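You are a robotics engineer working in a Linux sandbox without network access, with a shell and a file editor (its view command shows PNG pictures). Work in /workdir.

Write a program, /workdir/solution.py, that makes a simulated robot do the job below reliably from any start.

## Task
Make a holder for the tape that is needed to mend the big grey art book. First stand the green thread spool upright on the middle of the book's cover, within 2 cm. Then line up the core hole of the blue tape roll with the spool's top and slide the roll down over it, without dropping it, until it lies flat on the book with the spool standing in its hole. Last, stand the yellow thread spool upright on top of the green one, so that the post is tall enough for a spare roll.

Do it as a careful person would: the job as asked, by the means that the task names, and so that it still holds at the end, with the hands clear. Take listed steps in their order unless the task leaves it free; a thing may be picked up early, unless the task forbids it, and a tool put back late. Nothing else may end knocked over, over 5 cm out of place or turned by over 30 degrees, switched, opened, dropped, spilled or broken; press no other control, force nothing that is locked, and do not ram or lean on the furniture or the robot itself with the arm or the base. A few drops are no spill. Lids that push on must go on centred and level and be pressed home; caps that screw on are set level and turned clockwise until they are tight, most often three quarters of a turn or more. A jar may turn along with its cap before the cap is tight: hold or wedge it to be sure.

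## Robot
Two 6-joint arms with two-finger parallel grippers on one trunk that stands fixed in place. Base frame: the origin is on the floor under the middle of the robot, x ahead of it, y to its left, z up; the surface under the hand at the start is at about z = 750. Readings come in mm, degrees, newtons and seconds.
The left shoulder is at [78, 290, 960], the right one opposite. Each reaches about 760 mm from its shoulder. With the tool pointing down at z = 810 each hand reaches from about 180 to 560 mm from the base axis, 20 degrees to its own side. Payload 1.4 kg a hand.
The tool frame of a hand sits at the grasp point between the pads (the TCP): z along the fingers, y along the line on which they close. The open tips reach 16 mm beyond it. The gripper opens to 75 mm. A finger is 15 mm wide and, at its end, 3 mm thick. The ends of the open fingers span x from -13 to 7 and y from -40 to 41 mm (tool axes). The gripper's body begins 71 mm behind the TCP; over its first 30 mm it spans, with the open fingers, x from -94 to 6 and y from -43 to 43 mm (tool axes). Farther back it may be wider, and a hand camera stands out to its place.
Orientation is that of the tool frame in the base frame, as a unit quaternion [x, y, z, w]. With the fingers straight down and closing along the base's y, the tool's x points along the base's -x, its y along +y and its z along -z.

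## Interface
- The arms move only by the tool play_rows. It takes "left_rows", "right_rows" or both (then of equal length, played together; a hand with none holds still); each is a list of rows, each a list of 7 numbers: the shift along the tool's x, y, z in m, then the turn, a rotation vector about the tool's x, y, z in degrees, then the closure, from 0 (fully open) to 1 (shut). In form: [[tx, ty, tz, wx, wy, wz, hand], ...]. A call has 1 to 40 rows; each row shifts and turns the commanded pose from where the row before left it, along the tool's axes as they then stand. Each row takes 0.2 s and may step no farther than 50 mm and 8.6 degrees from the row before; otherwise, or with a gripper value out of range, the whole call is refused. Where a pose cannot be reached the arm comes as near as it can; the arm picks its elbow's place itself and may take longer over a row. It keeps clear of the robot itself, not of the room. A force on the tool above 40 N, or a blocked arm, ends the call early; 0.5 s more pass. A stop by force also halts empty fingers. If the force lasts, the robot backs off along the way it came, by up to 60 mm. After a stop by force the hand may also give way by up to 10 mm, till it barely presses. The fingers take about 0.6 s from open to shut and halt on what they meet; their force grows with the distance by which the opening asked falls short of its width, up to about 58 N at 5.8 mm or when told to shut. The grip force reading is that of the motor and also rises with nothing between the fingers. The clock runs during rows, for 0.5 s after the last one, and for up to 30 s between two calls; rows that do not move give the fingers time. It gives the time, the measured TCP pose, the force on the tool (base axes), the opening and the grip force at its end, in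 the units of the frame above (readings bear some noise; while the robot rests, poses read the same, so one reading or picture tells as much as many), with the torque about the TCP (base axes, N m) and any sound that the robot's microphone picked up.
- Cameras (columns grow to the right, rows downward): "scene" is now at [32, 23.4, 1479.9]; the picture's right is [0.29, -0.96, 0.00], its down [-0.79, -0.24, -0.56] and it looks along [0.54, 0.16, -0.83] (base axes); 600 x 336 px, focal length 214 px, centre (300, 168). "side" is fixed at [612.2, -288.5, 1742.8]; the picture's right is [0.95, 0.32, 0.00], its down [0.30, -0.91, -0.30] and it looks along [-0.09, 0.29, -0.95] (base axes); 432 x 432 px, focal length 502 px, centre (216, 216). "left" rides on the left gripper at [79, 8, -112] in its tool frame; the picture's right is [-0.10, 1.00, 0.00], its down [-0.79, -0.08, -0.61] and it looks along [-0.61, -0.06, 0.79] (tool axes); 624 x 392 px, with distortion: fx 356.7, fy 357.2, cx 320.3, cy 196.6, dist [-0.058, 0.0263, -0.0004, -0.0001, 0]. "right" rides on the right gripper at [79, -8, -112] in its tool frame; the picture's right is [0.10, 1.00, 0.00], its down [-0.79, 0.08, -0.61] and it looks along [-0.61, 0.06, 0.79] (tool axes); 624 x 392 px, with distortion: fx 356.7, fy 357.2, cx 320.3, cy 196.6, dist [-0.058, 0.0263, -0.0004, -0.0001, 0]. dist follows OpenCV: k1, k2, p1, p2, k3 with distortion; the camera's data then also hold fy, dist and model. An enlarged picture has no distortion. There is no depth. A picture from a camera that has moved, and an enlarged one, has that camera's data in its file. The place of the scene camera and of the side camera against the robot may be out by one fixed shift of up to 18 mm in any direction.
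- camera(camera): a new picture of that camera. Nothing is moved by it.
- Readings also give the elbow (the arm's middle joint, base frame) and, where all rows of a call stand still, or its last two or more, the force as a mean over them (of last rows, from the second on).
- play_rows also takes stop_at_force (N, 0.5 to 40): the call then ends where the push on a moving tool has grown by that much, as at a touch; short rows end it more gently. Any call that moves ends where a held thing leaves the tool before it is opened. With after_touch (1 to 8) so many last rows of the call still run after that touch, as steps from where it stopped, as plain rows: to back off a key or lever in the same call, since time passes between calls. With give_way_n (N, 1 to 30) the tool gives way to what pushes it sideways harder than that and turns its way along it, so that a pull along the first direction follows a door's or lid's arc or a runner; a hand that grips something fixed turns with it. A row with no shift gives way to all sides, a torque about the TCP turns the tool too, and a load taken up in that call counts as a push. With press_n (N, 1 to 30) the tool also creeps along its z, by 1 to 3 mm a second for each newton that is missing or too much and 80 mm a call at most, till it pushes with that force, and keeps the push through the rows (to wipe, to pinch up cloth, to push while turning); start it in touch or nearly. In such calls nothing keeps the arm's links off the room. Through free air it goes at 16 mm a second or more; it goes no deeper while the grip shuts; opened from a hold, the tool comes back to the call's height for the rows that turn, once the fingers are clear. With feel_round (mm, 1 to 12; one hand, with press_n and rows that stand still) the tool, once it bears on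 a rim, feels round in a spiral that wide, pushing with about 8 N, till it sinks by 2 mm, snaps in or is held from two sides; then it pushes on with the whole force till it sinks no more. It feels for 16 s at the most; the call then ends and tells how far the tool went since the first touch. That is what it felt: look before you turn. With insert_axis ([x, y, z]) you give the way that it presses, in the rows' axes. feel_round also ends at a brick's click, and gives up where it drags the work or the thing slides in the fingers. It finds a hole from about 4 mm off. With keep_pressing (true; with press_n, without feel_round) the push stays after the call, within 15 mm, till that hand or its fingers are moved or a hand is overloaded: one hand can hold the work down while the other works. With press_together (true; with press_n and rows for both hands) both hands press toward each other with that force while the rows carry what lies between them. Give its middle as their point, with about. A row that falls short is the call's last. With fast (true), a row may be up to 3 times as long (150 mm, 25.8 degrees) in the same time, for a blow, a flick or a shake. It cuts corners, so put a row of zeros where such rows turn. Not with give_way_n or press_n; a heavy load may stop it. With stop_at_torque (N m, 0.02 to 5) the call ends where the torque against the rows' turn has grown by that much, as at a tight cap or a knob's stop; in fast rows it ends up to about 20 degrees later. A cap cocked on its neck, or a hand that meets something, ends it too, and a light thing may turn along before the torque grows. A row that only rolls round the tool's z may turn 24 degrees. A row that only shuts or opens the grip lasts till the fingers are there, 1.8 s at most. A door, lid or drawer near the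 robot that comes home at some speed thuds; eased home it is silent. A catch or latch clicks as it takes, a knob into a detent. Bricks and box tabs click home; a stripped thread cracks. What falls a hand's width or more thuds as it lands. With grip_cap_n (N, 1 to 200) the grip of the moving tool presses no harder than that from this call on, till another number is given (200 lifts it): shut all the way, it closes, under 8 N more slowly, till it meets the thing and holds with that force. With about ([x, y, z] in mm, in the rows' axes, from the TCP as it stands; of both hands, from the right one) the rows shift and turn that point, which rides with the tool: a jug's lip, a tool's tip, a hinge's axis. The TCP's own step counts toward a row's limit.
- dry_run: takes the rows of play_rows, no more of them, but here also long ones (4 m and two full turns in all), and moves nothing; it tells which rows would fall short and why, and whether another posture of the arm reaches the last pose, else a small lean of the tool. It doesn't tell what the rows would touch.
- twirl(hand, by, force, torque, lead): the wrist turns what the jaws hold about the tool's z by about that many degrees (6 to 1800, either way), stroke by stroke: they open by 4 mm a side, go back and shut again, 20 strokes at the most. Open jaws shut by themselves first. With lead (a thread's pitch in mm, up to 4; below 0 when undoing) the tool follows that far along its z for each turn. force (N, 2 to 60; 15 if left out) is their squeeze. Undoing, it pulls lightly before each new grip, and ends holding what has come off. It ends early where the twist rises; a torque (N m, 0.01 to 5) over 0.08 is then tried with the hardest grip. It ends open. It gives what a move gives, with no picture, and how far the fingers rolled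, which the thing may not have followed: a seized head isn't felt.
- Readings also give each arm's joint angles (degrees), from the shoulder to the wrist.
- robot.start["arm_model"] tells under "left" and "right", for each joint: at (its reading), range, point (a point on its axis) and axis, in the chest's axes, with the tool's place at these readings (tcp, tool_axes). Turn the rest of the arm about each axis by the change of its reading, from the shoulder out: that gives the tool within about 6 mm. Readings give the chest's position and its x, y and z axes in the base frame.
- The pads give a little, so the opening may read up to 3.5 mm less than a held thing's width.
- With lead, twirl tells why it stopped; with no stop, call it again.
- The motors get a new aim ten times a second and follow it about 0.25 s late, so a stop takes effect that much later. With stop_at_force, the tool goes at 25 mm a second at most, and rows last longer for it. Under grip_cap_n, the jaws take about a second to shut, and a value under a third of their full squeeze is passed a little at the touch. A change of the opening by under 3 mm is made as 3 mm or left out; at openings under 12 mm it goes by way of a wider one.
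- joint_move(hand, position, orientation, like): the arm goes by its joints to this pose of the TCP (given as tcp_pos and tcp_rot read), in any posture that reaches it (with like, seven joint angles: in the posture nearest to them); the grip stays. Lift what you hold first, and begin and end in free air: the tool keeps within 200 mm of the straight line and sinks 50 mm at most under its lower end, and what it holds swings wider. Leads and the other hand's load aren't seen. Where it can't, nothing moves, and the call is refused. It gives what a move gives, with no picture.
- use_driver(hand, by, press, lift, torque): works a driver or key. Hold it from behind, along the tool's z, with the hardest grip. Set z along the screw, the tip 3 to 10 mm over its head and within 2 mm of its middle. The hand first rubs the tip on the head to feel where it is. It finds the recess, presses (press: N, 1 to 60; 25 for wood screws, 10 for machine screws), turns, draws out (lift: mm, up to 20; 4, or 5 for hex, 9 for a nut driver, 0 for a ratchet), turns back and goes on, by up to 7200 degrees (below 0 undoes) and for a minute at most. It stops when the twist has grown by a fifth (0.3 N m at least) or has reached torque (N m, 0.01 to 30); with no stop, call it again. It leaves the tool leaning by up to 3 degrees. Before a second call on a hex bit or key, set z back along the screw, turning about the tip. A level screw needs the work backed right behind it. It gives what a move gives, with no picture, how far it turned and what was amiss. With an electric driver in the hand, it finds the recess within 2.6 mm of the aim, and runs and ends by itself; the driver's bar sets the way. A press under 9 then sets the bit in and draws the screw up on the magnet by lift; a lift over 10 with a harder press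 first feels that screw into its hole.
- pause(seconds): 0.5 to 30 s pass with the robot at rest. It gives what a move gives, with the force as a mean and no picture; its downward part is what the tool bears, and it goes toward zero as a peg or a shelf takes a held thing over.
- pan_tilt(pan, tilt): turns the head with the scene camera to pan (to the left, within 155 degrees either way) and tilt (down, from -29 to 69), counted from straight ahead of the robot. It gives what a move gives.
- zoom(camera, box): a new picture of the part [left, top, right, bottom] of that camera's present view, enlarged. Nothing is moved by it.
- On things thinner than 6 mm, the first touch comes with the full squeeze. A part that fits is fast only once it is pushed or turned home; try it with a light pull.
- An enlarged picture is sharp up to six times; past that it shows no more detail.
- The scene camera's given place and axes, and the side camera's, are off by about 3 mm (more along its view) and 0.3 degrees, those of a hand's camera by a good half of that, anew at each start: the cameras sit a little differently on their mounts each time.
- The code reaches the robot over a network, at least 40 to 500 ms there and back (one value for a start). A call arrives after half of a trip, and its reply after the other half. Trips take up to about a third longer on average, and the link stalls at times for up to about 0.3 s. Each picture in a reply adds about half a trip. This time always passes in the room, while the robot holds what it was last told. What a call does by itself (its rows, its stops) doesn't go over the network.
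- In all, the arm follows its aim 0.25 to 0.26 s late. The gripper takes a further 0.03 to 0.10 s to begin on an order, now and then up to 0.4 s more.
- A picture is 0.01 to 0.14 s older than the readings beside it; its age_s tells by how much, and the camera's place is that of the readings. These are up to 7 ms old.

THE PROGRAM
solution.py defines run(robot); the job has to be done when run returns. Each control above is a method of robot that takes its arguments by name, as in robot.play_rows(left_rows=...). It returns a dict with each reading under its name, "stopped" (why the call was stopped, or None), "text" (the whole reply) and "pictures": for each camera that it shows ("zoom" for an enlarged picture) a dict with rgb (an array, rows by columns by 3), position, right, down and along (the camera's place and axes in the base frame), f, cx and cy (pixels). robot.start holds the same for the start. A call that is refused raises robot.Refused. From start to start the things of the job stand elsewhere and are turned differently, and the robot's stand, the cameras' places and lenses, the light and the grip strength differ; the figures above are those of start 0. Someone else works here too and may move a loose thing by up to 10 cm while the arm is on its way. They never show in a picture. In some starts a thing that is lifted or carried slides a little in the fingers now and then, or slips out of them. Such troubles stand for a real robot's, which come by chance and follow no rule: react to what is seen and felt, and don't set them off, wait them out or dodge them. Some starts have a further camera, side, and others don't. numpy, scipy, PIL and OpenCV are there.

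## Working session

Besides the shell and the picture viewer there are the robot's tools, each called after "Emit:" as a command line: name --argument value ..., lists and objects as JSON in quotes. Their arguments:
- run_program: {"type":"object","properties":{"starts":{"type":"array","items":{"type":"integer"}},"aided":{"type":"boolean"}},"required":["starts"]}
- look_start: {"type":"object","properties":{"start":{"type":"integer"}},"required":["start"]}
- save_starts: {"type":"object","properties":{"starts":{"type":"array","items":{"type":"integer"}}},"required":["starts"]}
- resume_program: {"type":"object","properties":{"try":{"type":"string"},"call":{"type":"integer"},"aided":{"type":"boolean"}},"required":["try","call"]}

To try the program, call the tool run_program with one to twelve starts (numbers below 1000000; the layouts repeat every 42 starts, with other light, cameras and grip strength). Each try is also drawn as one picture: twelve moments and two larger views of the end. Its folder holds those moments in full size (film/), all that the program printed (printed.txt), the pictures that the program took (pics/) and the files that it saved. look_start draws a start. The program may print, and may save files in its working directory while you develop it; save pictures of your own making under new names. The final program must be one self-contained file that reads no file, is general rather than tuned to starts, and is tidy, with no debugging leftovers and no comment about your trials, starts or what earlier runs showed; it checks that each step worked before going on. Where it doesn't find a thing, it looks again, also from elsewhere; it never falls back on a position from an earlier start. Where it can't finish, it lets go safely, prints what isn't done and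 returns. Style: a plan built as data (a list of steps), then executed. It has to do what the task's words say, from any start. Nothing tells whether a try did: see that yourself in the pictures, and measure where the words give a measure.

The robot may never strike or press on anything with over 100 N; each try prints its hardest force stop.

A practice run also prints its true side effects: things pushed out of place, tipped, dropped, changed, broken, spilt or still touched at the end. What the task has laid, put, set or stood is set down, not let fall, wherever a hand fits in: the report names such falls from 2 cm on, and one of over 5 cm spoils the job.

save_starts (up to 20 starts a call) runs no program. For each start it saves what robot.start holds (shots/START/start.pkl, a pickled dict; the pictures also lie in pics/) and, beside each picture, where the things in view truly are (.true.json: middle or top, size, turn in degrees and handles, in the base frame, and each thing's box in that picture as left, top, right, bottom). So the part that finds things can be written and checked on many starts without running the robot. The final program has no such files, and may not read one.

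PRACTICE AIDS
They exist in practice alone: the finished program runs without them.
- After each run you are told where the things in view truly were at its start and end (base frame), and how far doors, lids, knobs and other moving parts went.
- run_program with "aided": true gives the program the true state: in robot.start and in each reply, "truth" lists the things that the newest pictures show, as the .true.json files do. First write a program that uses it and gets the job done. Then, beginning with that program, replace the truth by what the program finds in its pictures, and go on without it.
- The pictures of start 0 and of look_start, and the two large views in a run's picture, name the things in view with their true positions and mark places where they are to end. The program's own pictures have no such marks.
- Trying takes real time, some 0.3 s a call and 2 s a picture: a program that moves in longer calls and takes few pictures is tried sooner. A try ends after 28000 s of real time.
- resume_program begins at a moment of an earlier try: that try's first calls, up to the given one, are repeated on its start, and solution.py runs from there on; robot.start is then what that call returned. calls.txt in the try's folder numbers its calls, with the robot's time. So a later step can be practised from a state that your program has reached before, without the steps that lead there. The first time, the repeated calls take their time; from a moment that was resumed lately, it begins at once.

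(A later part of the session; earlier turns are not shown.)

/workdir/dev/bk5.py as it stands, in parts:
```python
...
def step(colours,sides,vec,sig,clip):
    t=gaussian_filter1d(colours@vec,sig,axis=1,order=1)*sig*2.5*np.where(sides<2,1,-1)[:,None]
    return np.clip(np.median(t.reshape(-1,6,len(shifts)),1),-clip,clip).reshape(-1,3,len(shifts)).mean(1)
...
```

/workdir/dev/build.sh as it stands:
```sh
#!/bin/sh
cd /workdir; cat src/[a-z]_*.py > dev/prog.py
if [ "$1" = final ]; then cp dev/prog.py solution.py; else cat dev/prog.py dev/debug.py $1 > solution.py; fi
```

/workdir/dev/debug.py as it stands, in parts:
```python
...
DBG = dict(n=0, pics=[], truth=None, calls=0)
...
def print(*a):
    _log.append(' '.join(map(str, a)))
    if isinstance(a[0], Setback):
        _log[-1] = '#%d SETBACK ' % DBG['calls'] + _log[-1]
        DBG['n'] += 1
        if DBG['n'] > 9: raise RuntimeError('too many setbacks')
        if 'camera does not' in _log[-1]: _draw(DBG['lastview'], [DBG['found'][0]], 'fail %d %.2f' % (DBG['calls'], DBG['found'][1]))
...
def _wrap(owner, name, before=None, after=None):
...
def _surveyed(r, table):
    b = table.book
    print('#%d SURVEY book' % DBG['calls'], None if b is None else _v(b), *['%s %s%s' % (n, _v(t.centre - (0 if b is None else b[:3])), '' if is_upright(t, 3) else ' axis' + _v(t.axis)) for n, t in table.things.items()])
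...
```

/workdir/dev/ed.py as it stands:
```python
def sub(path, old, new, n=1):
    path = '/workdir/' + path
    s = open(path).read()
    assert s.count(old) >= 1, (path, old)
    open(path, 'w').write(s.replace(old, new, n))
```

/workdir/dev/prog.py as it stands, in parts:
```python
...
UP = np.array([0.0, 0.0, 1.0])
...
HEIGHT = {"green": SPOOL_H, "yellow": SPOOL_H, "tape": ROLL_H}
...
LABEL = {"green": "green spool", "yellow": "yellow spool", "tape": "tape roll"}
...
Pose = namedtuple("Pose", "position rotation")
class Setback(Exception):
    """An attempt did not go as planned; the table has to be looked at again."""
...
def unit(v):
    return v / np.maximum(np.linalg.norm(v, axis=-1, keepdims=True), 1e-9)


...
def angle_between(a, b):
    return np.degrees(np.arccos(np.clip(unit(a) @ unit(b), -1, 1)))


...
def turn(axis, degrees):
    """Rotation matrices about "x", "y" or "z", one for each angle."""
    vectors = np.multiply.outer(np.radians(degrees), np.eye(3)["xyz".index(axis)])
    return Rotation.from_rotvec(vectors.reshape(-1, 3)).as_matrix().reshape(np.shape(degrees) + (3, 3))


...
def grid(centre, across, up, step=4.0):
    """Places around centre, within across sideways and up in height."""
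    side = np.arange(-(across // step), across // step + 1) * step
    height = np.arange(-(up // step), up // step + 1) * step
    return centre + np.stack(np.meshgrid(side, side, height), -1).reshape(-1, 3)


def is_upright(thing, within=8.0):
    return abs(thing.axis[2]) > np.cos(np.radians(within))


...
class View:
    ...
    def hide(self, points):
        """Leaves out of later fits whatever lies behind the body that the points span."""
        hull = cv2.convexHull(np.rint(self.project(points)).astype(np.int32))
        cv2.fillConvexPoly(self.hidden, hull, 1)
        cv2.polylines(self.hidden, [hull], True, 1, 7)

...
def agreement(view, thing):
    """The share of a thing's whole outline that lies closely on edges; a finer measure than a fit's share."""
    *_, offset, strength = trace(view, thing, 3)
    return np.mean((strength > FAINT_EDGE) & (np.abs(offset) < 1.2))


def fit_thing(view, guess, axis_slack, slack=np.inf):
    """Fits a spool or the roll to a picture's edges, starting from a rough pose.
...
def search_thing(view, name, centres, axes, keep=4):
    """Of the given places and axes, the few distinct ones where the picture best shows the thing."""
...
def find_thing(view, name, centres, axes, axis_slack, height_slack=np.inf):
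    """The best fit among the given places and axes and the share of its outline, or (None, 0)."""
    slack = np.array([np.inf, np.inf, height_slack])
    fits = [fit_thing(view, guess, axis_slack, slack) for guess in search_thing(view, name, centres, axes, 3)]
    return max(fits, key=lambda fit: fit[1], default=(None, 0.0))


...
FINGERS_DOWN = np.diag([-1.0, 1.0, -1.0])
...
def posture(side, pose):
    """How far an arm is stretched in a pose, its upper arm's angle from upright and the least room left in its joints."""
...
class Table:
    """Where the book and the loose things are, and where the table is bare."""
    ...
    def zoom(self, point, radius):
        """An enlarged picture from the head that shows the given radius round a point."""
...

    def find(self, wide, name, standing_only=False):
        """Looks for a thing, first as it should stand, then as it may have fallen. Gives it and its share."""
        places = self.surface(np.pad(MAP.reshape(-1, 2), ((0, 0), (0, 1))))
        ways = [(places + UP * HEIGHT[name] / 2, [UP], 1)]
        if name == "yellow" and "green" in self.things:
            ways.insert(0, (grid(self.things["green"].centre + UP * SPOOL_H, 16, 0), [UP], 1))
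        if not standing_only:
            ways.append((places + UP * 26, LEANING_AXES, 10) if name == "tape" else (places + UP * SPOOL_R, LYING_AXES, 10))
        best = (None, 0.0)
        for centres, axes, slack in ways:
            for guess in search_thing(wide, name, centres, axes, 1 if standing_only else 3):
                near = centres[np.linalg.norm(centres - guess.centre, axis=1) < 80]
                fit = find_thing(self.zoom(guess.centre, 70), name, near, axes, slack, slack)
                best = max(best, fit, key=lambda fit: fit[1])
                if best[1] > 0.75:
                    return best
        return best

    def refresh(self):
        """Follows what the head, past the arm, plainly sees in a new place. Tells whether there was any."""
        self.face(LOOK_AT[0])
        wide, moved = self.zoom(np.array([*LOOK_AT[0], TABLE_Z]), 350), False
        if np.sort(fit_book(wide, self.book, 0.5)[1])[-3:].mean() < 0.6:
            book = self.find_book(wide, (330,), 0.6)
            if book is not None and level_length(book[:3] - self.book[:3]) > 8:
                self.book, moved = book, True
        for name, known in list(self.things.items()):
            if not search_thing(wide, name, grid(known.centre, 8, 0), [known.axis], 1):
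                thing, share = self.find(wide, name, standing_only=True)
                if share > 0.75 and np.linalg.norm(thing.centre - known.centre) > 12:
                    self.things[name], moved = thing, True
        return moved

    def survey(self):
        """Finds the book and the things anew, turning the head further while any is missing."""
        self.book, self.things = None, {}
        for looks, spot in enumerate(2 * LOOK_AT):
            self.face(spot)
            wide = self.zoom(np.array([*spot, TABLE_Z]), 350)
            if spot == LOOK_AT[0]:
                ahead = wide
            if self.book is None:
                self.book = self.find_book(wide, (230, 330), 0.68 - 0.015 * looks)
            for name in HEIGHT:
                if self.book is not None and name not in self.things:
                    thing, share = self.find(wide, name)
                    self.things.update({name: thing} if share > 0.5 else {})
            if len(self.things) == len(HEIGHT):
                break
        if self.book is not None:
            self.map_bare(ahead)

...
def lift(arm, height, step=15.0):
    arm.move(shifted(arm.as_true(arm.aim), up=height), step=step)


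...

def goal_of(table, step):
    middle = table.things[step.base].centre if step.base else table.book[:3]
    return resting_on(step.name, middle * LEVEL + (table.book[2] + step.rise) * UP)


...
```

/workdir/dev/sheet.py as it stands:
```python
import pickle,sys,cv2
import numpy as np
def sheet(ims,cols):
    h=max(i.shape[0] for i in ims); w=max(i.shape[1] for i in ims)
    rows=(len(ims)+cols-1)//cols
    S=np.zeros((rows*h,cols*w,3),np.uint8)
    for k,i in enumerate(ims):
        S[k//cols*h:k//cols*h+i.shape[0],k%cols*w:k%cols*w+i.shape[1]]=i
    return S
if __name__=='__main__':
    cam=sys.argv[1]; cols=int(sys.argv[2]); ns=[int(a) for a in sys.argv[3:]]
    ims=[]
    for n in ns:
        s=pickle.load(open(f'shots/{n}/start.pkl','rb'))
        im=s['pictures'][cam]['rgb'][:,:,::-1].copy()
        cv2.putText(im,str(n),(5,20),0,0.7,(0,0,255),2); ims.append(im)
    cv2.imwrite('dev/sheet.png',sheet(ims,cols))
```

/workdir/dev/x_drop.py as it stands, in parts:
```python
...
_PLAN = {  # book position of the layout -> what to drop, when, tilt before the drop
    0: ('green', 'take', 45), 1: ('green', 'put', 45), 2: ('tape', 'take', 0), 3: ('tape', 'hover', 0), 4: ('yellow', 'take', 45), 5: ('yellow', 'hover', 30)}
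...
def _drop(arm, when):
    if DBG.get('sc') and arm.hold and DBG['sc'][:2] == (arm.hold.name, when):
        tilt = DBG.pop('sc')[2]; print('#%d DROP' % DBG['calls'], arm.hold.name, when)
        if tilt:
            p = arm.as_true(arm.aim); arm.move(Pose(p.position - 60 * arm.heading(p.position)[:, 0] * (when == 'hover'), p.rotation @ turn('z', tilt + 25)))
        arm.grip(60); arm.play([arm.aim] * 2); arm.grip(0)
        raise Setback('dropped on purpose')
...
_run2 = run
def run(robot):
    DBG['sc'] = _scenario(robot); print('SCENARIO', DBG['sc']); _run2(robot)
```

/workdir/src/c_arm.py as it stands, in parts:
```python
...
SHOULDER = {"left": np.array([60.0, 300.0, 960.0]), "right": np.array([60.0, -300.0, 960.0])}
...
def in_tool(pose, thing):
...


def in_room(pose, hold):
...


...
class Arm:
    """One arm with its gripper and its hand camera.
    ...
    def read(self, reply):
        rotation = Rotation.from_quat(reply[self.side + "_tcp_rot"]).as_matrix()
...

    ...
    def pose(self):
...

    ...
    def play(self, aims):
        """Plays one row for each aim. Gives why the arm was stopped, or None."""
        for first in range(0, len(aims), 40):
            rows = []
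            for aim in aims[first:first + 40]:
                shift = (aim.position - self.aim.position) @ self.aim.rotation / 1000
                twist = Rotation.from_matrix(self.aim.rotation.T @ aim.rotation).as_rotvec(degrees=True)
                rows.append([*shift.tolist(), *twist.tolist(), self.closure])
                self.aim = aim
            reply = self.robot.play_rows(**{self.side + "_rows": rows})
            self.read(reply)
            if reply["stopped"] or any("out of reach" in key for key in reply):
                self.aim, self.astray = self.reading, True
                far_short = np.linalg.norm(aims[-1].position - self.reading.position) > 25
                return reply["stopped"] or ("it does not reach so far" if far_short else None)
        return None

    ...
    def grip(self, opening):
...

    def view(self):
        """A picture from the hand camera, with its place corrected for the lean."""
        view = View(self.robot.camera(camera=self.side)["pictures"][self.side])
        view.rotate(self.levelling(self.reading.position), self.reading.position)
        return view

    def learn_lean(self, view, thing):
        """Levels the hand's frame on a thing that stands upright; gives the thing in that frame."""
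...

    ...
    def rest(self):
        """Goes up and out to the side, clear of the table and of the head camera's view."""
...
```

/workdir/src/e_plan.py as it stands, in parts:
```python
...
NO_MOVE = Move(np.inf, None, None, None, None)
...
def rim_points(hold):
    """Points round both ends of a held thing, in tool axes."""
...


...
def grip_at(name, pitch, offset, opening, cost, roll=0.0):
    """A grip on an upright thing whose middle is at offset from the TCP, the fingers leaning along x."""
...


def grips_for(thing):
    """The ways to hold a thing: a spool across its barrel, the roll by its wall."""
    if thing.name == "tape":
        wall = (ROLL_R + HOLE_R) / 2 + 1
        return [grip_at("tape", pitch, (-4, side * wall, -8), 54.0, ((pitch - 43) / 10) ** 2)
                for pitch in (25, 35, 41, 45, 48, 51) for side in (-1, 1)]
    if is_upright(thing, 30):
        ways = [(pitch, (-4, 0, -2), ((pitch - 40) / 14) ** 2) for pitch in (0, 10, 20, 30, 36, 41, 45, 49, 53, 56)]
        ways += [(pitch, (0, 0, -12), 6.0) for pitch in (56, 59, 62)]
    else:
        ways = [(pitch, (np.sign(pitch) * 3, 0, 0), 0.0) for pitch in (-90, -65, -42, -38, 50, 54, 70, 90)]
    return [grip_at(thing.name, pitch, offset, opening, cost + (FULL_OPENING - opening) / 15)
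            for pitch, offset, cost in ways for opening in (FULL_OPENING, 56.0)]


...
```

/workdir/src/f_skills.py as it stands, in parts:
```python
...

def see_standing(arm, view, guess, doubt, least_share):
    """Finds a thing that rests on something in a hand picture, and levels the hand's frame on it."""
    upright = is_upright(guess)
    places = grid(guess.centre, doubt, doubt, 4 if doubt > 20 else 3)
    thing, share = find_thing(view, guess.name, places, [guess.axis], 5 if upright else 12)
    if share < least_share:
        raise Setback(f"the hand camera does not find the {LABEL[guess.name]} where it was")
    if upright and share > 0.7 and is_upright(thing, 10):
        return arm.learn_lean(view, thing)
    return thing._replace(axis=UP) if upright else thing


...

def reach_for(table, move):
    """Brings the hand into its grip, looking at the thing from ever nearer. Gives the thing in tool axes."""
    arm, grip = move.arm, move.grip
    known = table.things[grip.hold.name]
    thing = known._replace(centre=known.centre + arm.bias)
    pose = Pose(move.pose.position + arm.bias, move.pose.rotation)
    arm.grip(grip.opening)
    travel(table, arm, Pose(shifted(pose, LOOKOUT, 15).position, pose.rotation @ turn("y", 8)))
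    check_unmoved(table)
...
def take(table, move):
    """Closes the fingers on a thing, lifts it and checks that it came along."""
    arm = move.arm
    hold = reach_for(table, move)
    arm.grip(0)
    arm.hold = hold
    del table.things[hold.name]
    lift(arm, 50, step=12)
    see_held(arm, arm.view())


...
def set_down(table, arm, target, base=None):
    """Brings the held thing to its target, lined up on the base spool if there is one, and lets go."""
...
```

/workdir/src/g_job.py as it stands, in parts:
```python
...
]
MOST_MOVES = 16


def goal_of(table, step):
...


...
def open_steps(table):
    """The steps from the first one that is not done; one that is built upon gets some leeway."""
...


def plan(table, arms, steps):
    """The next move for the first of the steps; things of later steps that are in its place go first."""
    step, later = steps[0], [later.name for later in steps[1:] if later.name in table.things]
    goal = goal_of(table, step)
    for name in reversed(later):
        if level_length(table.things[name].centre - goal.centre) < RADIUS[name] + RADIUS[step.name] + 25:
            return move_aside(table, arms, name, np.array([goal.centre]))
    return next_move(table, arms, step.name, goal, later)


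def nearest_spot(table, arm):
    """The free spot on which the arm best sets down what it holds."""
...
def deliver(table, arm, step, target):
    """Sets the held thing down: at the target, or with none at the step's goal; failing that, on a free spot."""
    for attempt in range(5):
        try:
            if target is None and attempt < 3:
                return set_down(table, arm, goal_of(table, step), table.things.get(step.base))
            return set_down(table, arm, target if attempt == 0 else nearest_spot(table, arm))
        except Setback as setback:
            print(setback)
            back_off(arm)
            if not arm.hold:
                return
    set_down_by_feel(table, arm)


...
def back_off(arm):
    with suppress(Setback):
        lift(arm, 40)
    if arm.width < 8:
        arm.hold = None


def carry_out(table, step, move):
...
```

```bash
cd /workdir; sed -n '/^#50 SURVEY/,/#59 SETBACK/p;/^#104 SURVEY/,/#116 SETBACK/p' runs/027_start246/dbg.txt | cut -c1-160; sed -n '/^#99 SURVEY/,/#161 TAKE/p' runs/027_start250/dbg.txt | cut -c1-160;  ls runs/027_start246/d0[5]*.jpg runs/027_start246/d1*.jpg runs/027_start250/d1[01]*.jpg; cat dev/show.py
```

```text
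#50 SURVEY book (430.8 5.8 788.2 133.3) green (161.5 -92.6 -25.9) axis(0.8 0.6 0.0) yellow (187.3 -239.3 -9.1) tape (306.0 -45.0 -23.9)
#50 TAKE green right cost 7.2 pitch 50 yaw 14 d423 hold (2.2 0.0 2.0)
   #51 r n2 at (199.5 -519.1 999.8) lag (-1.0 0.1 -0.2) d374 F (-2.3 0.4 -0.4) w56.0/0 
   #52 r n18 at (549.9 -153.2 934.2) lag (-1.7 -3.4 4.2) d430 F (-9.4 1.9 -0.9) w56.0/0 
   #53 r n5 at (553.3 -150.7 856.2) lag (2.2 -2.0 6.9) d403 F (3.4 -0.8 1.8) w56.0/0 
  book sides (0.9 1.0 1.0 1.0)
  #54 refresh False
  #55 see green s0.90 moved (5.1 2.5 7.9) rel (68.0 45.7 -80.9) lean (1.8 2.8 -2.4)
   #56 r n5 at (587.6 -109.4 824.7) lag (2.6 -3.0 7.2) d397 F (0.7 -0.9 1.9) w56.0/0 
  #57 see green s0.87 moved (-2.4 1.9 2.5) rel (21.7 16.7 -46.9) lean (1.8 2.8 -2.4)
   #58 r n4 at (601.9 -87.2 783.8) lag (1.7 -2.9 10.3) d413 F (-10.6 1.0 3.2) w56.0/0 
#59 SETBACK the hand camera does not find the green spool where it was
#104 SURVEY book (430.8 5.8 788.2 133.3) green (161.4 -92.6 -25.8) axis(0.8 0.6 0.0) yellow (187.3 -239.3 -9.1) tape (306.0 -45.0 -23.9)
#104 TAKE green right cost 13.3 pitch 50 yaw 14 d424 hold (2.2 0.0 2.0)
   #105 r n2 at (201.9 -517.2 1000.2) lag (-1.3 3.1 0.2) d366 F (-3.0 0.5 -2.3) w56.0/0 
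   #106 r n18 at (551.4 -145.8 933.1) lag (0.5 -2.8 3.1) d430 F (-4.8 0.5 0.6) w56.0/0 
   #107 r n4 at (554.5 -144.3 872.1) lag (3.9 -2.4 8.1) d407 F (-0.2 -0.4 2.3) w56.0/0 
  book sides (0.9 1.0 1.0 1.0)
  #108 refresh False
  #109 see green s0.90 moved (4.9 -3.7 -7.2) rel (66.6 39.1 -97.2) lean (1.8 2.8 -2.4)
   #110 r n5 at (587.0 -110.0 823.8) lag (2.4 -3.7 7.8) d396 F (-4.1 0.6 1.9) w56.0/0 
  #111 see green s0.85 moved (-3.5 1.9 2.9) rel (22.5 17.0 -46.0) lean (1.8 2.8 -2.4)
   #112 r n4 at (604.2 -87.7 783.9) lag (3.5 -4.9 11.0) d413 F (-9.8 1.3 5.3) w56.0/0 
  #113 see green s0.33 moved (-1.2 3.1 -0.3) rel (-2.4 5.0 -6.4) lean (1.8 2.8 -2.4)
   #114 r n2 at (605.0 -85.8 784.6) lag (4.9 -3.4 11.7) d413 F (-2.9 -0.7 3.0) w32.5/51 
   #115 r n5 at (596.8 -87.2 811.4) lag (-3.3 -1.7 -11.5) d415 F (-1.9 0.0 -3.3) w32.5/51 
#116 SETBACK the hand camera does not find the green spool in the fingers
#99 SURVEY book (634.3 294.8 792.2 88.6) green (0.2 -1.2 27.0) yellow (-151.2 -319.4 -21.5) axis(0.4 0.9 0.0) tape (2.5 6.9 12.1)
#99 TAKE yellow left cost 2.1 pitch 24 yaw -257 d458 hold (-1.0 0.0 2.8)
   #100 l n2 at (199.3 519.2 1001.1) lag (-1.1 0.2 1.1) d375 F (-1.8 0.8 -1.4) w74.9/0 
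   #101 l n30 at (482.9 19.7 931.7) lag (-3.2 2.2 1.7) d472 F (-3.0 0.5 0.3) w74.9/0 
   #102 l n3 at (485.3 18.4 882.7) lag (-0.5 2.4 8.2) d455 F (0.5 0.5 1.7) w74.9/0 
  book sides (0.3 0.6 0.6 0.4)
  #104 refresh False
  #105 see yellow s0.95 moved (-1.6 -3.0 7.3) rel (29.4 -32.9 -110.2) lean (1.5 -0.3 2.0)
   #106 l n4 at (489.0 -10.2 832.2) lag (0.5 1.8 8.7) d451 F (-0.8 -0.4 1.1) w74.9/0 
  #107 see yellow s1.00 moved (-0.3 -1.3 -4.2) rel (10.7 -12.0 -63.9) lean (1.5 -0.3 2.0)
   #108 l n5 at (486.7 -22.3 780.5) lag (-4.2 2.6 17.3) d454 F (1.6 2.2 5.1) w75.0/1 
  #109 see yellow s1.00 moved (-0.8 -0.5 0.4) rel (4.8 -1.2 -11.8) lean (1.5 -0.3 2.0)
   #110 l n1 at (487.0 -22.5 779.6) lag (-7.8 3.9 16.4) d456 F (-11.2 0.9 6.9) w75.0/1 
  #111 see yellow s1.00 moved (0.2 0.3 -0.5) rel (4.6 -1.0 -11.4) lean (1.5 -0.3 2.0)
   #112 l n1 at (487.1 -23.0 779.3) lag (-11.2 4.7 16.2) d459 F (-0.5 3.8 5.8) w75.0/0 
  #113 see yellow s1.00 moved (0.1 0.3 -0.6) rel (4.3 -0.4 -11.7) lean (1.5 -0.3 2.0)
   #114 l n2 at (496.5 -35.8 779.2) lag (4.0 0.2 16.1) d459 F (-1.7 -0.4 3.0) w32.8/52 
   #115 l n5 at (487.0 -31.4 803.5) lag (-6.2 -2.1 -9.6) d463 F (1.2 0.1 -2.1) w32.8/51 
  #116 held yellow s0.98 rel (1.5 3.6 -11.1) tilt (-14.5 55.4) 
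#116 PUT yellow (634.6 293.6 873.2) bias (7.2 -1.3 -3.1) GOAL
   #117 l n26 at (522.3 354.5 890.7) lag (-0.2 1.4 1.8) d245 F (0.2 -0.8 3.7) w32.8/52 
  book sides (0.8 0.8 1.0 1.0)
  #118 refresh False
#119 SETBACK the hand camera does not find the yellow spool in the fingers
   #120 l n3 at (519.1 352.7 920.3) lag (-3.6 -0.1 -8.6) d256 F (2.3 -0.1 -4.6) w32.8/52 
#120 PUT yellow (634.6 293.6 873.2) bias (7.2 -1.3 -3.1) GOAL
   #121 l n3 at (522.3 354.4 890.8) lag (-0.2 1.3 1.9) d245 F (0.8 -0.5 2.7) w32.8/52 
  book sides (0.7 0.9 1.0 1.0)
  #122 refresh False
  #123 held yellow s0.48 rel (10.0 -1.9 3.9) tilt (0.2 0.0) 
  #123 see tape s0.66 moved (2.9 5.4 -6.9) rel (117.5 -62.5 -96.5) lean (1.5 -0.3 1.4)
   #124 l n8 at (622.7 298.6 875.2) lag (-2.5 1.0 3.8) d338 F (-7.1 0.3 1.5) w32.7/52 
  #125 held yellow s0.40 rel (10.1 -0.9 4.3) tilt (-0.4 -0.2) 
  #125 below s0.74 moved (-0.5 -2.8 1.3) MISS (-10.4 2.6 15.0)
   #126 l n2 at (632.0 296.1 865.9) lag (-2.1 1.1 2.5) d346 F (-6.7 -0.1 1.4) w32.7/52 
#127 SETBACK the hand camera does not find the yellow spool in the fingers
   #128 l n3 at (630.5 296.3 894.2) lag (-3.6 1.3 -9.2) d351 F (-1.4 -0.5 -2.8) w32.7/52 
#128 PUT yellow (634.6 293.6 873.2) bias (9.4 4.4 -10.0) GOAL
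   #129 l n6 at (525.3 359.9 875.0) lag (-0.8 0.1 -6.0) d248 F (4.4 0.1 -2.4) w32.7/51 
  book sides (0.6 1.0 1.0 1.0)
  #130 refresh False
  #131 held yellow s0.52 rel (23.8 -2.5 4.9) tilt (3.8 0.1) 
  #131 see tape s0.65 moved (0.4 -0.5 0.5) rel (113.5 -69.3 -80.1) lean (1.5 -0.3 1.4)
   #132 l n8 at (608.7 298.1 873.6) lag (-3.9 0.9 2.2) d320 F (-6.9 -0.0 1.1) w32.7/52 
#133 SETBACK the hand camera does not find the yellow spool in the fingers
   #134 l n3 at (608.3 298.0 901.7) lag (-4.3 0.8 -9.7) d326 F (-0.4 0.2 -3.1) w32.7/51 
#134 PUT yellow (412.0 20.0 783.2) bias (9.8 4.0 -9.4) 
#134 SETBACK the yellow spool cannot be set down there as it is held
   #135 l n3 at (608.8 298.1 940.6) lag (-3.8 0.9 -10.8) d337 F (-3.8 0.5 -3.8) w32.7/52 
#135 PUT yellow (412.0 20.0 783.2) bias (9.8 4.0 -9.4) 
#135 SETBACK the yellow spool cannot be set down there as it is held
   #136 l n3 at (610.1 298.1 980.7) lag (-2.5 0.9 -10.7) d352 F (0.9 -0.1 -3.6) w32.7/52 
   #137 l n14 at (397.2 23.7 849.3) lag (-0.7 -0.7 1.9) d248 F (-3.4 1.3 0.8) w32.7/51 
   #138 l n3 at (396.6 24.5 810.4) lag (-1.7 -0.5 3.0) d248 F (-2.3 0.6 4.0) w32.7/52 
  touch, expected at 767.9
   #139 l n1 at (396.1 24.9 805.5) lag (-2.3 -0.5 1.1) d248 F (-0.6 -0.5 1.9) w32.7/52 
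   #140 l n1 at (396.1 24.9 802.6) lag (-2.3 -0.5 1.2) d249 F (-2.1 1.1 1.8) w32.7/52 
   #141 l n1 at (395.7 24.8 799.9) lag (-2.6 -0.8 1.5) d249 F (-4.5 0.9 4.3) w32.7/52 
   #142 l n1 at (396.3 25.6 796.2) lag (-2.6 0.2 0.8) d249 F (-1.0 0.9 3.1) w32.7/51 
   #143 l n1 at (396.2 25.0 794.1) lag (-2.3 -0.4 1.7) d250 F (-2.4 0.9 2.5) w32.7/52 
   #144 l n1 at (396.7 25.2 791.1) lag (-2.0 0.1 1.7) d250 F (-2.2 -1.1 2.8) w32.7/52 
   #145 l n1 at (396.8 24.7 789.1) lag (-1.7 -0.2 2.7) d251 F (-1.1 -0.5 1.9) w32.7/52 
   #146 l n1 at (395.7 25.6 785.0) lag (-3.1 -0.2 1.6) d251 F (-2.8 -0.1 3.6) w32.7/51 
   #147 l n1 at (395.9 26.0 782.0) lag (-3.2 0.2 1.6) d252 F (-1.5 0.1 2.2) w32.7/52 
   #148 l n1 at (396.5 25.5 778.6) lag (-2.4 0.2 1.2) d252 F (-2.1 -0.6 3.4) w32.7/52 
   #149 l n1 at (396.3 26.0 776.4) lag (-2.9 0.5 2.0) d253 F (-2.2 -0.6 1.9) w32.7/51 
   #150 l n1 at (397.0 25.4 774.0) lag (-1.9 0.4 2.6) d254 F (-2.2 -1.6 3.2) w32.7/52 
   #151 l n1 at (396.5 25.3 770.9) lag (-2.3 0.0 2.5) d254 F (-2.1 -0.6 4.3) w32.7/52 
   #152 l n1 at (397.7 24.0 770.9) lag (-0.5 -0.2 5.5) d255 F (-1.6 -0.6 3.5) w32.7/51 
   #153 l n1 at (399.5 22.6 770.6) lag (1.8 -0.1 8.2) d256 F (-3.7 1.2 5.6) w32.7/51 
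#153 LETGO
   #154 l n2 at (399.5 21.8 771.4) lag (2.3 -0.8 9.0) d256 F (0.2 -0.7 -0.9) w65.7/0 
   #155 l n6 at (398.7 23.2 845.5) lag (0.8 -0.2 -1.9) d248 F (3.2 0.7 -3.1) w65.7/0 
   #156 l n28 at (196.8 519.4 1002.0) lag (-2.2 2.4 2.0) d375 F (-5.9 -1.7 -4.6) w65.7/0 
#161 SURVEY book (634.4 294.8 792.1 88.6) green (0.2 -1.2 27.0) yellow (-234.1 -274.0 -9.0) tape (2.5 6.9 12.1)
#161 TAKE yellow left cost 0.2 pitch 45 yaw -1 d291 hold (4.2 0.0 -1.4)
runs/027_start246/d055_see.jpg
runs/027_start246/d057_see.jpg
runs/027_start246/d059_fail.jpg
runs/027_start246/d109_see.jpg
runs/027_start246/d111_see.jpg
runs/027_start246/d113_see.jpg
runs/027_start246/d116_fail.jpg
runs/027_start246/d122_fail.jpg
runs/027_start246/d126_fail.jpg
runs/027_start246/d131_fail.jpg
runs/027_start250/d105_see.jpg
runs/027_start250/d107_see.jpg
runs/027_start250/d109_see.jpg
runs/027_start250/d111_see.jpg
runs/027_start250/d113_see.jpg
runs/027_start250/d116_held.jpg
runs/027_start250/d119_fail.jpg
import sys,cv2,glob; sys.path.insert(0,'/workdir/dev')
from sheet import sheet
# usage: show.py cols RUN_START:call ...
ims=[]
for a in sys.argv[2:]:
    r,k=a.split(':'); run,st=r.split('_')
    fs=sorted(glob.glob('/workdir/runs/%s_start%s/d%03d_*.jpg'%(run,st,int(k.rstrip('fsh')))))
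    if k[-1] in 'fsh': fs=[f for f in fs if f.split('_')[-1][0]==k[-1]]
    for f in fs:
        im=cv2.imread(f); cv2.putText(im,a,(4,im.shape[0]-6),0,.6,(255,255,0),2); ims.append(im)
cv2.imwrite('/workdir/dev/sheet.png',sheet(ims,int(sys.argv[1])))
```

```bash
cd /workdir; python3 dev/show.py 3 027_246:57 027_246:59 027_246:116 027_250:116 027_250:119 027_250:127
```

```text
(no output)
```

View /workdir/dev/sheet.png

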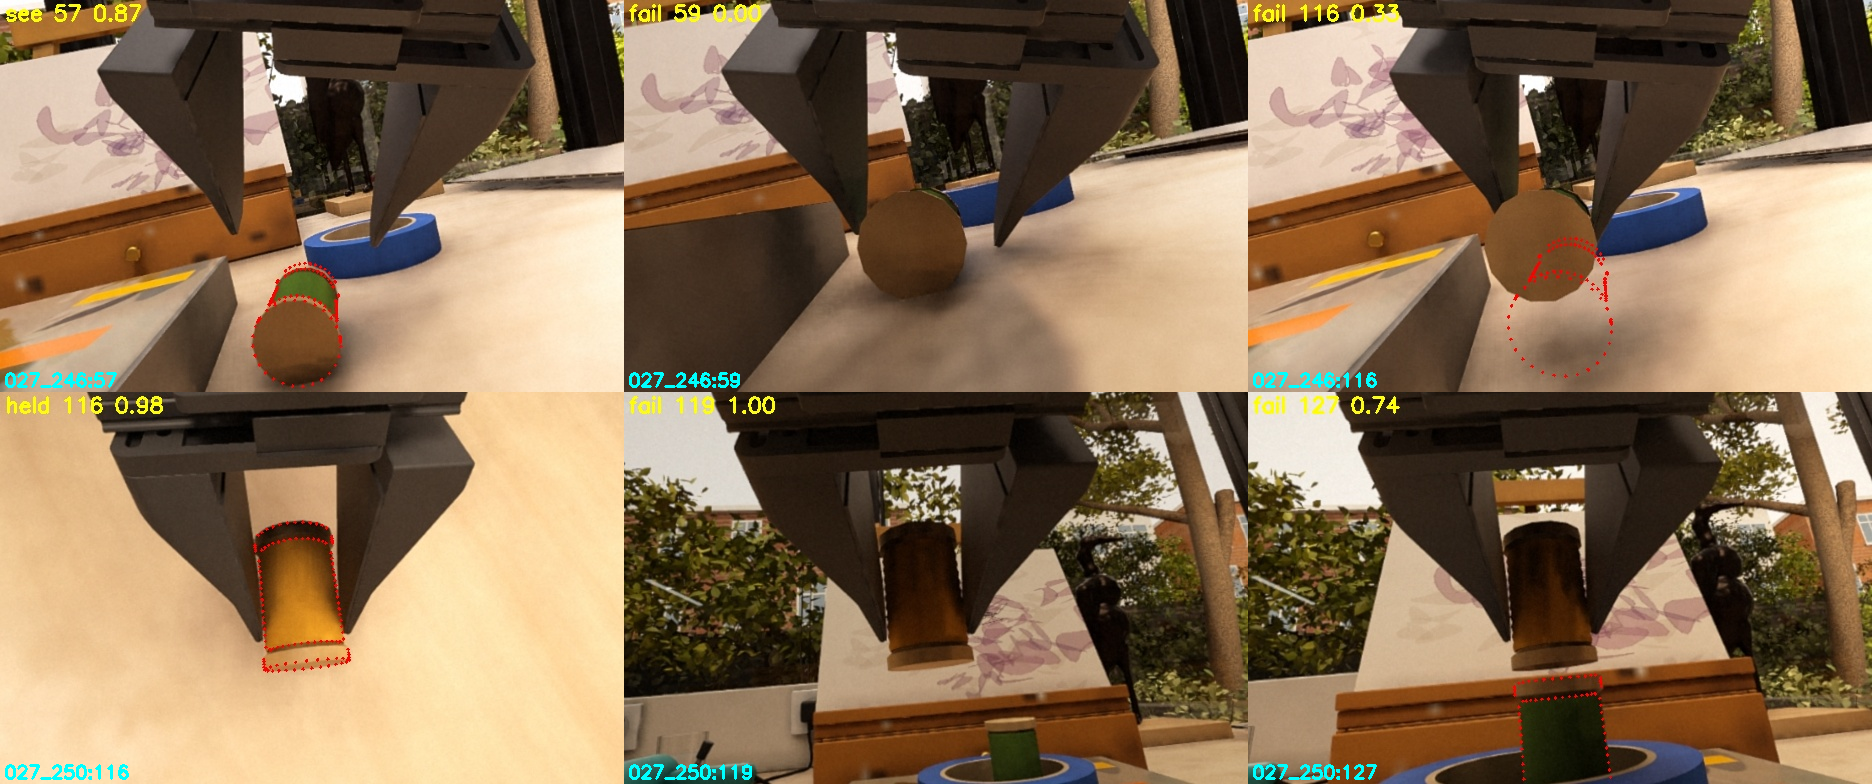

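```bash
cd /workdir/dev; python3 - <<'EOF'
from ed import sub
s=open('/workdir/src/f_skills.py').read()
a=s.index('def see_standing('); b=s.index('def reach_for(')
s=s[:a]+'''def is_end_on(view, thing):
    """Whether a spool shows the camera only a bare end, by which it cannot be measured."""
    sight = unit(thing.centre - view.origin)
    return thing.name != "tape" and abs(sight @ thing.axis) > np.cos(np.radians(22))


def see_standing(arm, view, guess, doubt, least_share):
    """Finds a thing that rests on something in a hand picture, and levels the hand's frame on it."""
    if is_end_on(view, guess):
        return guess
    upright = is_upright(guess)
    places = grid(guess.centre, doubt, doubt, 4 if doubt > 20 else 3)
    thing, share = find_thing(view, guess.name, places, [guess.axis], 5 if upright else 12)
    if share < least_share:
        raise Setback(f"the hand camera does not find the {LABEL[guess.name]} where it was")
    if upright and share > 0.7 and is_upright(thing, 10):
        return arm.learn_lean(view, thing)
    return thing._replace(axis=UP) if upright else thing


def fit_held(view, guess, pinch_axis):
    """Fits a held thing where it was, or where it has slid or pivoted to if that is plainly better."""
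    fit = fit_thing(view, guess, 7)
    if agreement(view, fit[0]) > 0.7:
        return fit
    pivots = Rotation.from_rotvec(np.outer((-26, -13, 0, 13, 26), pinch_axis), degrees=True)
    places, axes = grid(guess.centre, 21, 21, 3), pivots.apply(guess.axis)
    slid = [fit_thing(view, found, 7) for axis in axes for found in search_thing(view, guess.name, places, [axis], 1)]
    return max([fit] + slid, key=lambda other: agreement(view, other[0]) + 0.1 * (other is fit))


def see_held(arm, view):
    """Checks that the thing is in the fingers, measures how it sits if the view allows, and hides it in the view."""
    guess = in_room(arm.pose, arm.hold)
    if arm.is_empty():
        raise Setback(f"the {LABEL[guess.name]} is not in the fingers")
    thing, share = fit_held(view, guess, arm.pose.rotation[:, 1])
    if share < 0.45 or is_end_on(view, guess):
        thing = guess
    arm.hold = in_tool(arm.pose, thing)
    view.hide(rim_points(thing))
    if angle_between(thing.axis, guess.axis) > 9:
        raise Setback(f"the {LABEL[guess.name]} has turned in the fingers")


'''+s[b:]
open('/workdir/src/f_skills.py','w').write(s)
sub('src/f_skills.py','''    arm.hold = hold
''','''    arm.hold = hold._replace(centre=np.where([0, 1, 0], move.grip.hold.centre, hold.centre))
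''')
sub('src/c_arm.py','''    def view(self):''','''    def is_empty(self):
        return self.width < 8

    def view(self):''')
sub('src/g_job.py','''    if arm.width < 8:
''','''    if arm.is_empty():
''')
sub('src/g_job.py','''            if target is None and attempt < 3:
''','''            if target is None and attempt < 3 and open_steps(table)[0] is step:
''')
sub('src/g_job.py','''            return set_down(table, arm, target if attempt == 0 else nearest_spot(table, arm))
''','''            return set_down(table, arm, target if target and attempt == 0 else nearest_spot(table, arm))
''')
sub('src/e_plan.py','''        return [grip_at("tape", pitch, (-4, side * wall, -8), 54.0, ((pitch - 43) / 10) ** 2)
                for pitch in (25, 35, 41, 45, 48, 51) for side in (-1, 1)]
''','''        return [grip_at("tape", pitch, (-4, side * wall, -8), opening, cost + ((pitch - 43) / 10) ** 2)
                for pitch in (25, 35, 41, 45, 48, 51) for side in (-1, 1) for opening, cost in ((54.0, 0), (36.0, 6))]
''')
sub('src/c_arm.py','''            reply = self.robot.play_rows(**{self.side + "_rows": rows})
            self.read(reply)
''','''            try:
                reply = self.robot.play_rows(**{self.side + "_rows": rows})
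            except self.robot.Refused as refusal:
                self.aim = start
                return str(refusal)
            self.read(reply)
''')
sub('src/c_arm.py','''            rows = []
            for aim in aims''','''            rows, start = [], self.aim
            for aim in aims''')
s=open('/workdir/src/g_job.py').read()
a=s.index('def run(robot)')
s=s[:a]+'''def run(robot):
    table, arms = Table(robot), [Arm(robot, side) for side in SHOULDER]
    moves_left, looks_left = MOST_MOVES, MOST_IDLE_LOOKS
    while True:
        for arm in arms:
            arm.rest()
        table.survey()
        steps = open_steps(table)
        if not (steps and moves_left and looks_left):
            break
        move = plan(table, arms, steps)
        if np.isfinite(move.cost):
            carry_out(table, steps[0], move)
            moves_left -= 1
        else:
            looks_left -= 1
    print("Not done: " + "; ".join(step.text for step in steps) if steps else "The tape holder stands.")
'''
s=s.replace('MOST_MOVES = 16\n','MOST_MOVES, MOST_IDLE_LOOKS = 18, 2\n')
s=s.replace('''    goal = goal_of(table, step)
    for name in reversed(later):''','''    if step.name not in table.things:
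        print(f"the {LABEL[step.name]} is not found" if table.book is not None else "the book is not found")
        return NO_MOVE
    goal = goal_of(table, step)
    for name in reversed(later):''')
open('/workdir/src/g_job.py','w').write(s)
EOF
sed -i "s/    _log.append(' '.join(map(str, a)))/    _log.append(' '.join(map(str, a)))/" debug.py; sh build.sh /workdir/dev/x_drop.py; grep -n "def print" -A8 debug.py
```

```text
9:def print(*a):
10-    _log.append(' '.join(map(str, a)))
11-    if isinstance(a[0], Setback):
12-        _log[-1] = '#%d SETBACK ' % DBG['calls'] + _log[-1]
13-        DBG['n'] += 1
14-        if DBG['n'] > 9: raise RuntimeError('too many setbacks')
15-        if 'camera does not' in _log[-1]: _draw(DBG['lastview'], [DBG['found'][0]], 'fail %d %.2f' % (DBG['calls'], DBG['found'][1]))
16-def _v(x): return '(' + ' '.join('%.1f' % k for k in x) + ')'
17-def _wrap(owner, name, before=None, after=None):
```

```bash
cd /workdir/dev; python3 - <<'EOF'
from ed import sub
sub('src/d_survey.py','''    def find(self, wide, name, standing_only=False):
        """Looks for a thing, first as it should stand, then as it may have fallen. Gives it and its share."""
''','''    def find(self, wide, name, standing_only=False, by_head=True):
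        """Looks for a thing, first as it should stand, then as it may have fallen. Gives it and its share."""
''')
sub('src/d_survey.py','''                fit = find_thing(self.zoom(guess.centre, 70), name, near, axes, slack, slack)
''','''                view = self.zoom(guess.centre, 70) if by_head else wide
                fit = find_thing(view, name, near, axes, slack, slack)
''')
sub('src/d_survey.py','''            for name in HEIGHT:
                if self.book is not None and name not in self.things:
                    thing, share = self.find(wide, name)
                    self.things.update({name: thing} if share > 0.5 else {})
            if len(self.things) == len(HEIGHT):
                break
''','''            self.find_missing(wide)
            if len(self.things) == len(HEIGHT):
                break
''')
sub('src/d_survey.py','''    def refresh(self):''','''    def missing(self):
        """The things that are yet to be found; they are looked for once the book gives the table's height."""
        return [name for name in HEIGHT if name not in self.things and self.book is not None]

    def find_missing(self, wide, by_head=True):
        for name in self.missing():
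            thing, share = self.find(wide, name, by_head=by_head)
            if share > 0.5:
                self.things[name] = thing

    def refresh(self):''')
sub('src/g_job.py','''        for arm in arms:
            arm.rest()
        table.survey()
        steps''','''        look_around(table, arms)
        steps''')
sub('src/g_job.py','''def goal_of(table, step):''','''def look_around(table, arms):
    """Surveys the table with the hands out of the way; what the head does not find, their cameras look for."""
    for arm in arms:
        arm.rest()
    table.survey()
    for arm in arms:
        for inward in (0, 45):
            if table.missing():
                heading = turn("z", -inward * np.sign(SHOULDER[arm.side][1]))
                with suppress(Setback):
                    arm.move(Pose(SHOULDER[arm.side] + heading @ [320, 0, 30], heading @ turn("y", -8) @ FINGERS_DOWN))
                    table.find_missing(arm.view(), by_head=False)
        arm.rest()


def goal_of(table, step):''')
EOF
sh build.sh; python3 -c "
from prog import *
for i in (0,45):
    H=turn('z',-i); print(posture('left',Pose(SHOULDER['left']+H@[320,0,30],H@turn('y',-8)@FINGERS_DOWN)))"
cat >> x_drop.py <<'EOF'
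_PLAN.update({2: ('blind', 'yellow', 0), 3: ('blind', 'tape', 0), 1: ('green', 'put2', 60)})
_find = Table.find
def _blind(table, wide, name, standing_only=False, by_head=True):
    if by_head and not standing_only and DBG.get('sc') and DBG['sc'][:2] == ('blind', name): return None, 0.0
    return _find(table, wide, name, standing_only=standing_only, by_head=by_head)
Table.find = _blind
_wrap(None, 'reach_for', lambda table, move: DBG.get('sc') and DBG['sc'][:2] == ('blind', move.grip.hold.name) and DBG.pop('sc'))
_wrap(None, 'touch_down', lambda arm, h, d: (DBG.get('sc') or [0, 0])[1] == 'put2' and (lift(arm, 15), _drop(arm, 'put2')))
_wrap(None, 'look_around', after=lambda r, table, arms: _surveyed(r, table))
EOF
sh build.sh /workdir/dev/x_drop.py
```

```text
Posture(stretch=np.float64(413.94196760217557), droop=np.float64(12.795992527633173), room=np.float64(15.994020378691843))
Posture(stretch=np.float64(413.9419676021756), droop=np.float64(12.795992527633192), room=np.float64(15.994020378691843))
```

Emit:
run_program --starts '[246,253,254,255,250,258,262,265]'

```text
start 246: the program ran to its end; ended at 61 s after 45 calls; force stops 0; side effects: thread spool tipped; picture: runs/028_start246/film.png
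truly, at the start (base frame, mm): thread spool middle [528.0, -183.0, 777.0], turned 22.0 degrees; art book middle [437.0, -1.0, 768.0], turned 133.0 degrees; masking tape middle [743.0, -47.0, 762.0], turned 44.0 degrees; thread spool middle [623.0, -241.0, 777.0], turned 69.0 degrees; blank watercolour board middle [361.0, 297.0, 751.0], turned -45.0 degrees; watercolour pan middle [456.0, 350.0, 758.0], turned -135.0 degrees; watercolour pan middle [414.0, 392.0, 758.0], turned -135.0 degrees; wash brush middle [325.0, 417.0, 755.0], turned -133.0 degrees
truly, at the end (base frame, mm): thread spool middle [580.0, -146.0, 766.0], turned -74.0 degrees; art book middle [437.0, -1.0, 768.0], turned 133.0 degrees; masking tape middle [743.0, -47.0, 762.0], turned 44.0 degrees; thread spool middle [623.0, -241.0, 777.0], turned 69.0 degrees; wet watercolour board middle [191.0, 481.0, 751.0], turned -47.0 degrees; wash brush middle [325.0, 417.0, 755.0], turned -133.0 degrees; stiff tracing film middle [60.0, 626.0, 751.0], turned -43.0 degrees; taped line drawing middle [262.0, 757.0, 810.0], turned -45.0 degrees; paint dryer middle [444.0, 511.0, 784.0], turned 45.0 degrees; light box middle [262.0, 757.0, 780.0], turned -45.0 degrees; watercolour pan middle [414.0, 392.0, 758.0], turned -135.0 degrees; blank watercolour board middle [361.0, 297.0, 751.0], turned -45.0 degrees; watercolour pan middle [456.0, 350.0, 758.0], turned -135.0 degrees
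truly, parts that move: light box power switch turns from 0 (shut) to 50 (open) degrees: -0 at the start, -0 to -0 on the way, -0 at the end; paint dryer power switch turns from 0 (shut) to 50 (open) degrees: -0 at the start, -0 to -0 on the way, -0 at the end
Not done: stand the green spool on the middle of the book; slide the tape roll down over the green spool; stand the yellow spool on top of the green o

start 253: the program ran to its end; ended at 298 s after 222 calls; force stops 0; side effects: none; picture: runs/028_start253/film.png
truly, at the start (base frame, mm): thread spool middle [535.0, -141.0, 777.0], turned 179.0 degrees; art book middle [641.0, 113.0, 768.0], turned 11.0 degrees; masking tape middle [739.0, -177.0, 762.0], turned -123.0 degrees; thread spool middle [502.0, -252.0, 777.0], turned 148.0 degrees
truly, at the end (base frame, mm): thread spool middle [645.0, 109.0, 813.0], turned 124.0 degrees; art book middle [641.0, 113.0, 768.0], turned 11.0 degrees; masking tape middle [646.0, 118.0, 798.0], turned -58.0 degrees; thread spool middle [644.0, 109.0, 867.0], turned -164.0 degrees
truly, parts that move: table easel drawer slides from 0 (shut) to 150 (open) mm: 0 at the start, 0 to 0 on the way, 0 at the end; paint dryer power switch turns from 0 (shut) to 50 (open) degrees: -0 at the start, -0 to -0 on the way, -0 at the end
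The tape holder stands.

start 254: the program ran to its end; ended at 610 s after 535 calls; force stops 0; side effects: masking tape is still touched; picture: runs/028_start254/film.png
truly, at the start (base frame, mm): thread spool middle [486.0, -164.0, 777.0], turned -5.0 degrees; art book middle [636.0, 123.0, 768.0], turned -98.0 degrees; masking tape middle [742.0, -184.0, 762.0], turned 175.0 degrees; thread spool middle [641.0, -247.0, 777.0], turned -141.0 degrees
truly, at the end (base frame, mm): thread spool middle [635.0, 117.0, 813.0], turned 2.0 degrees; art book middle [636.0, 123.0, 768.0], turned -98.0 degrees; masking tape middle [432.0, -87.0, 791.0], turned 164.0 degrees; thread spool middle [641.0, -247.0, 777.0], turned -141.0 degrees
truly, parts that move: table easel drawer slides from 0 (shut) to 150 (open) mm: 0 at the start, 0 to 0 on the way, 0 at the end; paint dryer power switch turns from 0 (shut) to 50 (open) degrees: -0 at the start, -0 to -0 on the way, -0 at the end
CRASH ^^^^^^^^^^^^^^^^^^^^^
  File "solution.py", line 1357, in deliver
    print(setback)
    ~~~~~^^^^^^^^^
  File "solution.py", line 1424, in print
    if DBG['n'] > 9: raise RuntimeError('too many setbacks')
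                     ^^^^^^^^^^^^^^^^^^^^^^^^^^^^^^^^^^^^^^^
RuntimeError: too many setbacks

Traceback (most recent call last):
  File "solution.py", line 1355, in deliver
    return set_down(table, arm, target if target and attempt == 0 else

start 255: the program ran to its end; ended at 374 s after 281 calls; force stops 0; side effects: none; picture: runs/028_start255/film.png
truly, at the start (base frame, mm): thread spool middle [497.0, 13.0, 777.0], turned -31.0 degrees; art book middle [661.0, 191.0, 768.0], turned 92.0 degrees; masking tape middle [728.0, -123.0, 762.0], turned 33.0 degrees; thread spool middle [507.0, -93.0, 777.0], turned 72.0 degrees
truly, at the end (base frame, mm): thread spool middle [663.0, 188.0, 813.0], turned 13.0 degrees; art book middle [661.0, 191.0, 768.0], turned 92.0 degrees; masking tape middle [664.0, 178.0, 798.0], turned 123.0 degrees; thread spool middle [663.0, 187.0, 867.0], turned 101.0 degrees
truly, parts that move: table easel drawer slides from 0 (shut) to 150 (open) mm: 0 at the start, 0 to 0 on the way, 0 at the end
The tape holder stands.

start 250: the program ran to its end; ended at 228 s after 160 calls; force stops 0; side effects: thread spool tipped; picture: runs/028_start250/film.png
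truly, at the start (base frame, mm): thread spool middle [460.0, 128.0, 777.0], turned -177.0 degrees; art book middle [642.0, 296.0, 768.0], turned 89.0 degrees; masking tape middle [649.0, -7.0, 762.0], turned 18.0 degrees; thread spool middle [482.0, -97.0, 777.0], turned 17.0 degrees
truly, at the end (base frame, mm): thread spool middle [643.0, 295.0, 813.0], turned 161.0 degrees; art book middle [642.0, 296.0, 768.0], turned 89.0 degrees; masking tape middle [645.0, 305.0, 798.0], turned 46.0 degrees; thread spool middle [641.0, 295.0, 867.0], turned -140.0 degrees
truly, parts that move: table easel drawer slides from 0 (shut) to 150 (open) mm: 0 at the start, 0 to 0 on the way, 0 at the end; paint dryer power switch turns from 0 (shut) to 50 (open) degrees: -0 at the start, -0 to -0 on the way, -0 at the end
The tape holder stands.

start 258: the program ran to its end; ended at 172 s after 149 calls; force stops 0; side effects: thread spool tipped; picture: runs/028_start258/film.png
truly, at the start (base frame, mm): thread spool middle [578.0, -164.0, 777.0], turned -111.0 degrees; art book middle [603.0, 59.0, 768.0], turned -173.0 degrees; masking tape middle [579.0, -323.0, 762.0], turned 66.0 degrees; thread spool middle [397.0, -222.0, 777.0], turned -81.0 degrees
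truly, at the end (base frame, mm): thread spool middle [599.0, 59.0, 813.0], turned 44.0 degrees; art book middle [603.0, 59.0, 768.0], turned -173.0 degrees; masking tape middle [603.0, 53.0, 798.0], turned 76.0 degrees; thread spool middle [599.0, 59.0, 867.0], turned -43.0 degrees
truly, parts that move: table easel drawer slides from 0 (shut) to 150 (open) mm: 0 at the start, 0 to 0 on the way, 0 at the end; paint dryer power switch turns from 0 (shut) to 50 (open) degrees: -0 at the start, -0 to -0 on the way, -0 at the end
The tape holder stands.

start 262: the program ran to its end; ended at 347 s after 273 calls; force stops 0; side effects: thread spool tipped; picture: runs/028_start262/film.png
truly, at the start (base frame, mm): thread spool middle [522.0, 49.0, 777.0], turned -17.0 degrees; art book middle [372.0, 255.0, 768.0], turned -4.0 degrees; masking tape middle [641.0, -46.0, 762.0], turned -115.0 degrees; thread spool middle [376.0, -202.0, 777.0], turned -133.0 degrees; blank watercolour board middle [565.0, 455.0, 751.0], turned -90.0 degrees
truly, at the end (base frame, mm): thread spool middle [373.0, 249.0, 813.0], turned 45.0 degrees; art book middle [372.0, 255.0, 768.0], turned -4.0 degrees; masking tape middle [382.0, 244.0, 798.0], turned -81.0 degrees; thread spool middle [369.0, 251.0, 867.0], turned 43.0 degrees; blank watercolour board middle [565.0, 455.0, 751.0], turned -90.0 degrees
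truly, parts that move: table easel drawer slides from 0 (shut) to 150 (open) mm: 0 at the start, 0 to 0 on the way, 0 at the end
The tape holder stands.

start 265: the program ran to its end; ended at 304 s after 256 calls; force stops 0; side effects: thread spool tipped; picture: runs/028_start265/film.png
truly, at the start (base frame, mm): thread spool middle [487.0, -151.0, 777.0], turned -9.0 degrees; art book middle [681.0, 64.0, 768.0], turned 174.0 degrees; masking tape middle [777.0, -254.0, 762.0], turned 10.0 degrees; thread spool middle [639.0, -249.0, 777.0], turned 166.0 degrees
truly, at the end (base frame, mm): thread spool middle [681.0, 61.0, 813.0], turned -62.0 degrees; art book middle [681.0, 64.0, 768.0], turned 174.0 degrees; masking tape middle [678.0, 53.0, 798.0], turned 44.0 degrees; thread spool middle [680.0, 61.0, 867.0], turned -140.0 degrees
truly, parts that move: table easel drawer slides from 0 (shut) to 150 (open) mm: 0 at the start, 0 to 0 on the way, 0 at the end; paint dryer power switch turns from 0 (shut) to 50 (open) degrees: -0 at the start, -0 to -0 on the way, -0 at the end
The tape holder stands.
```

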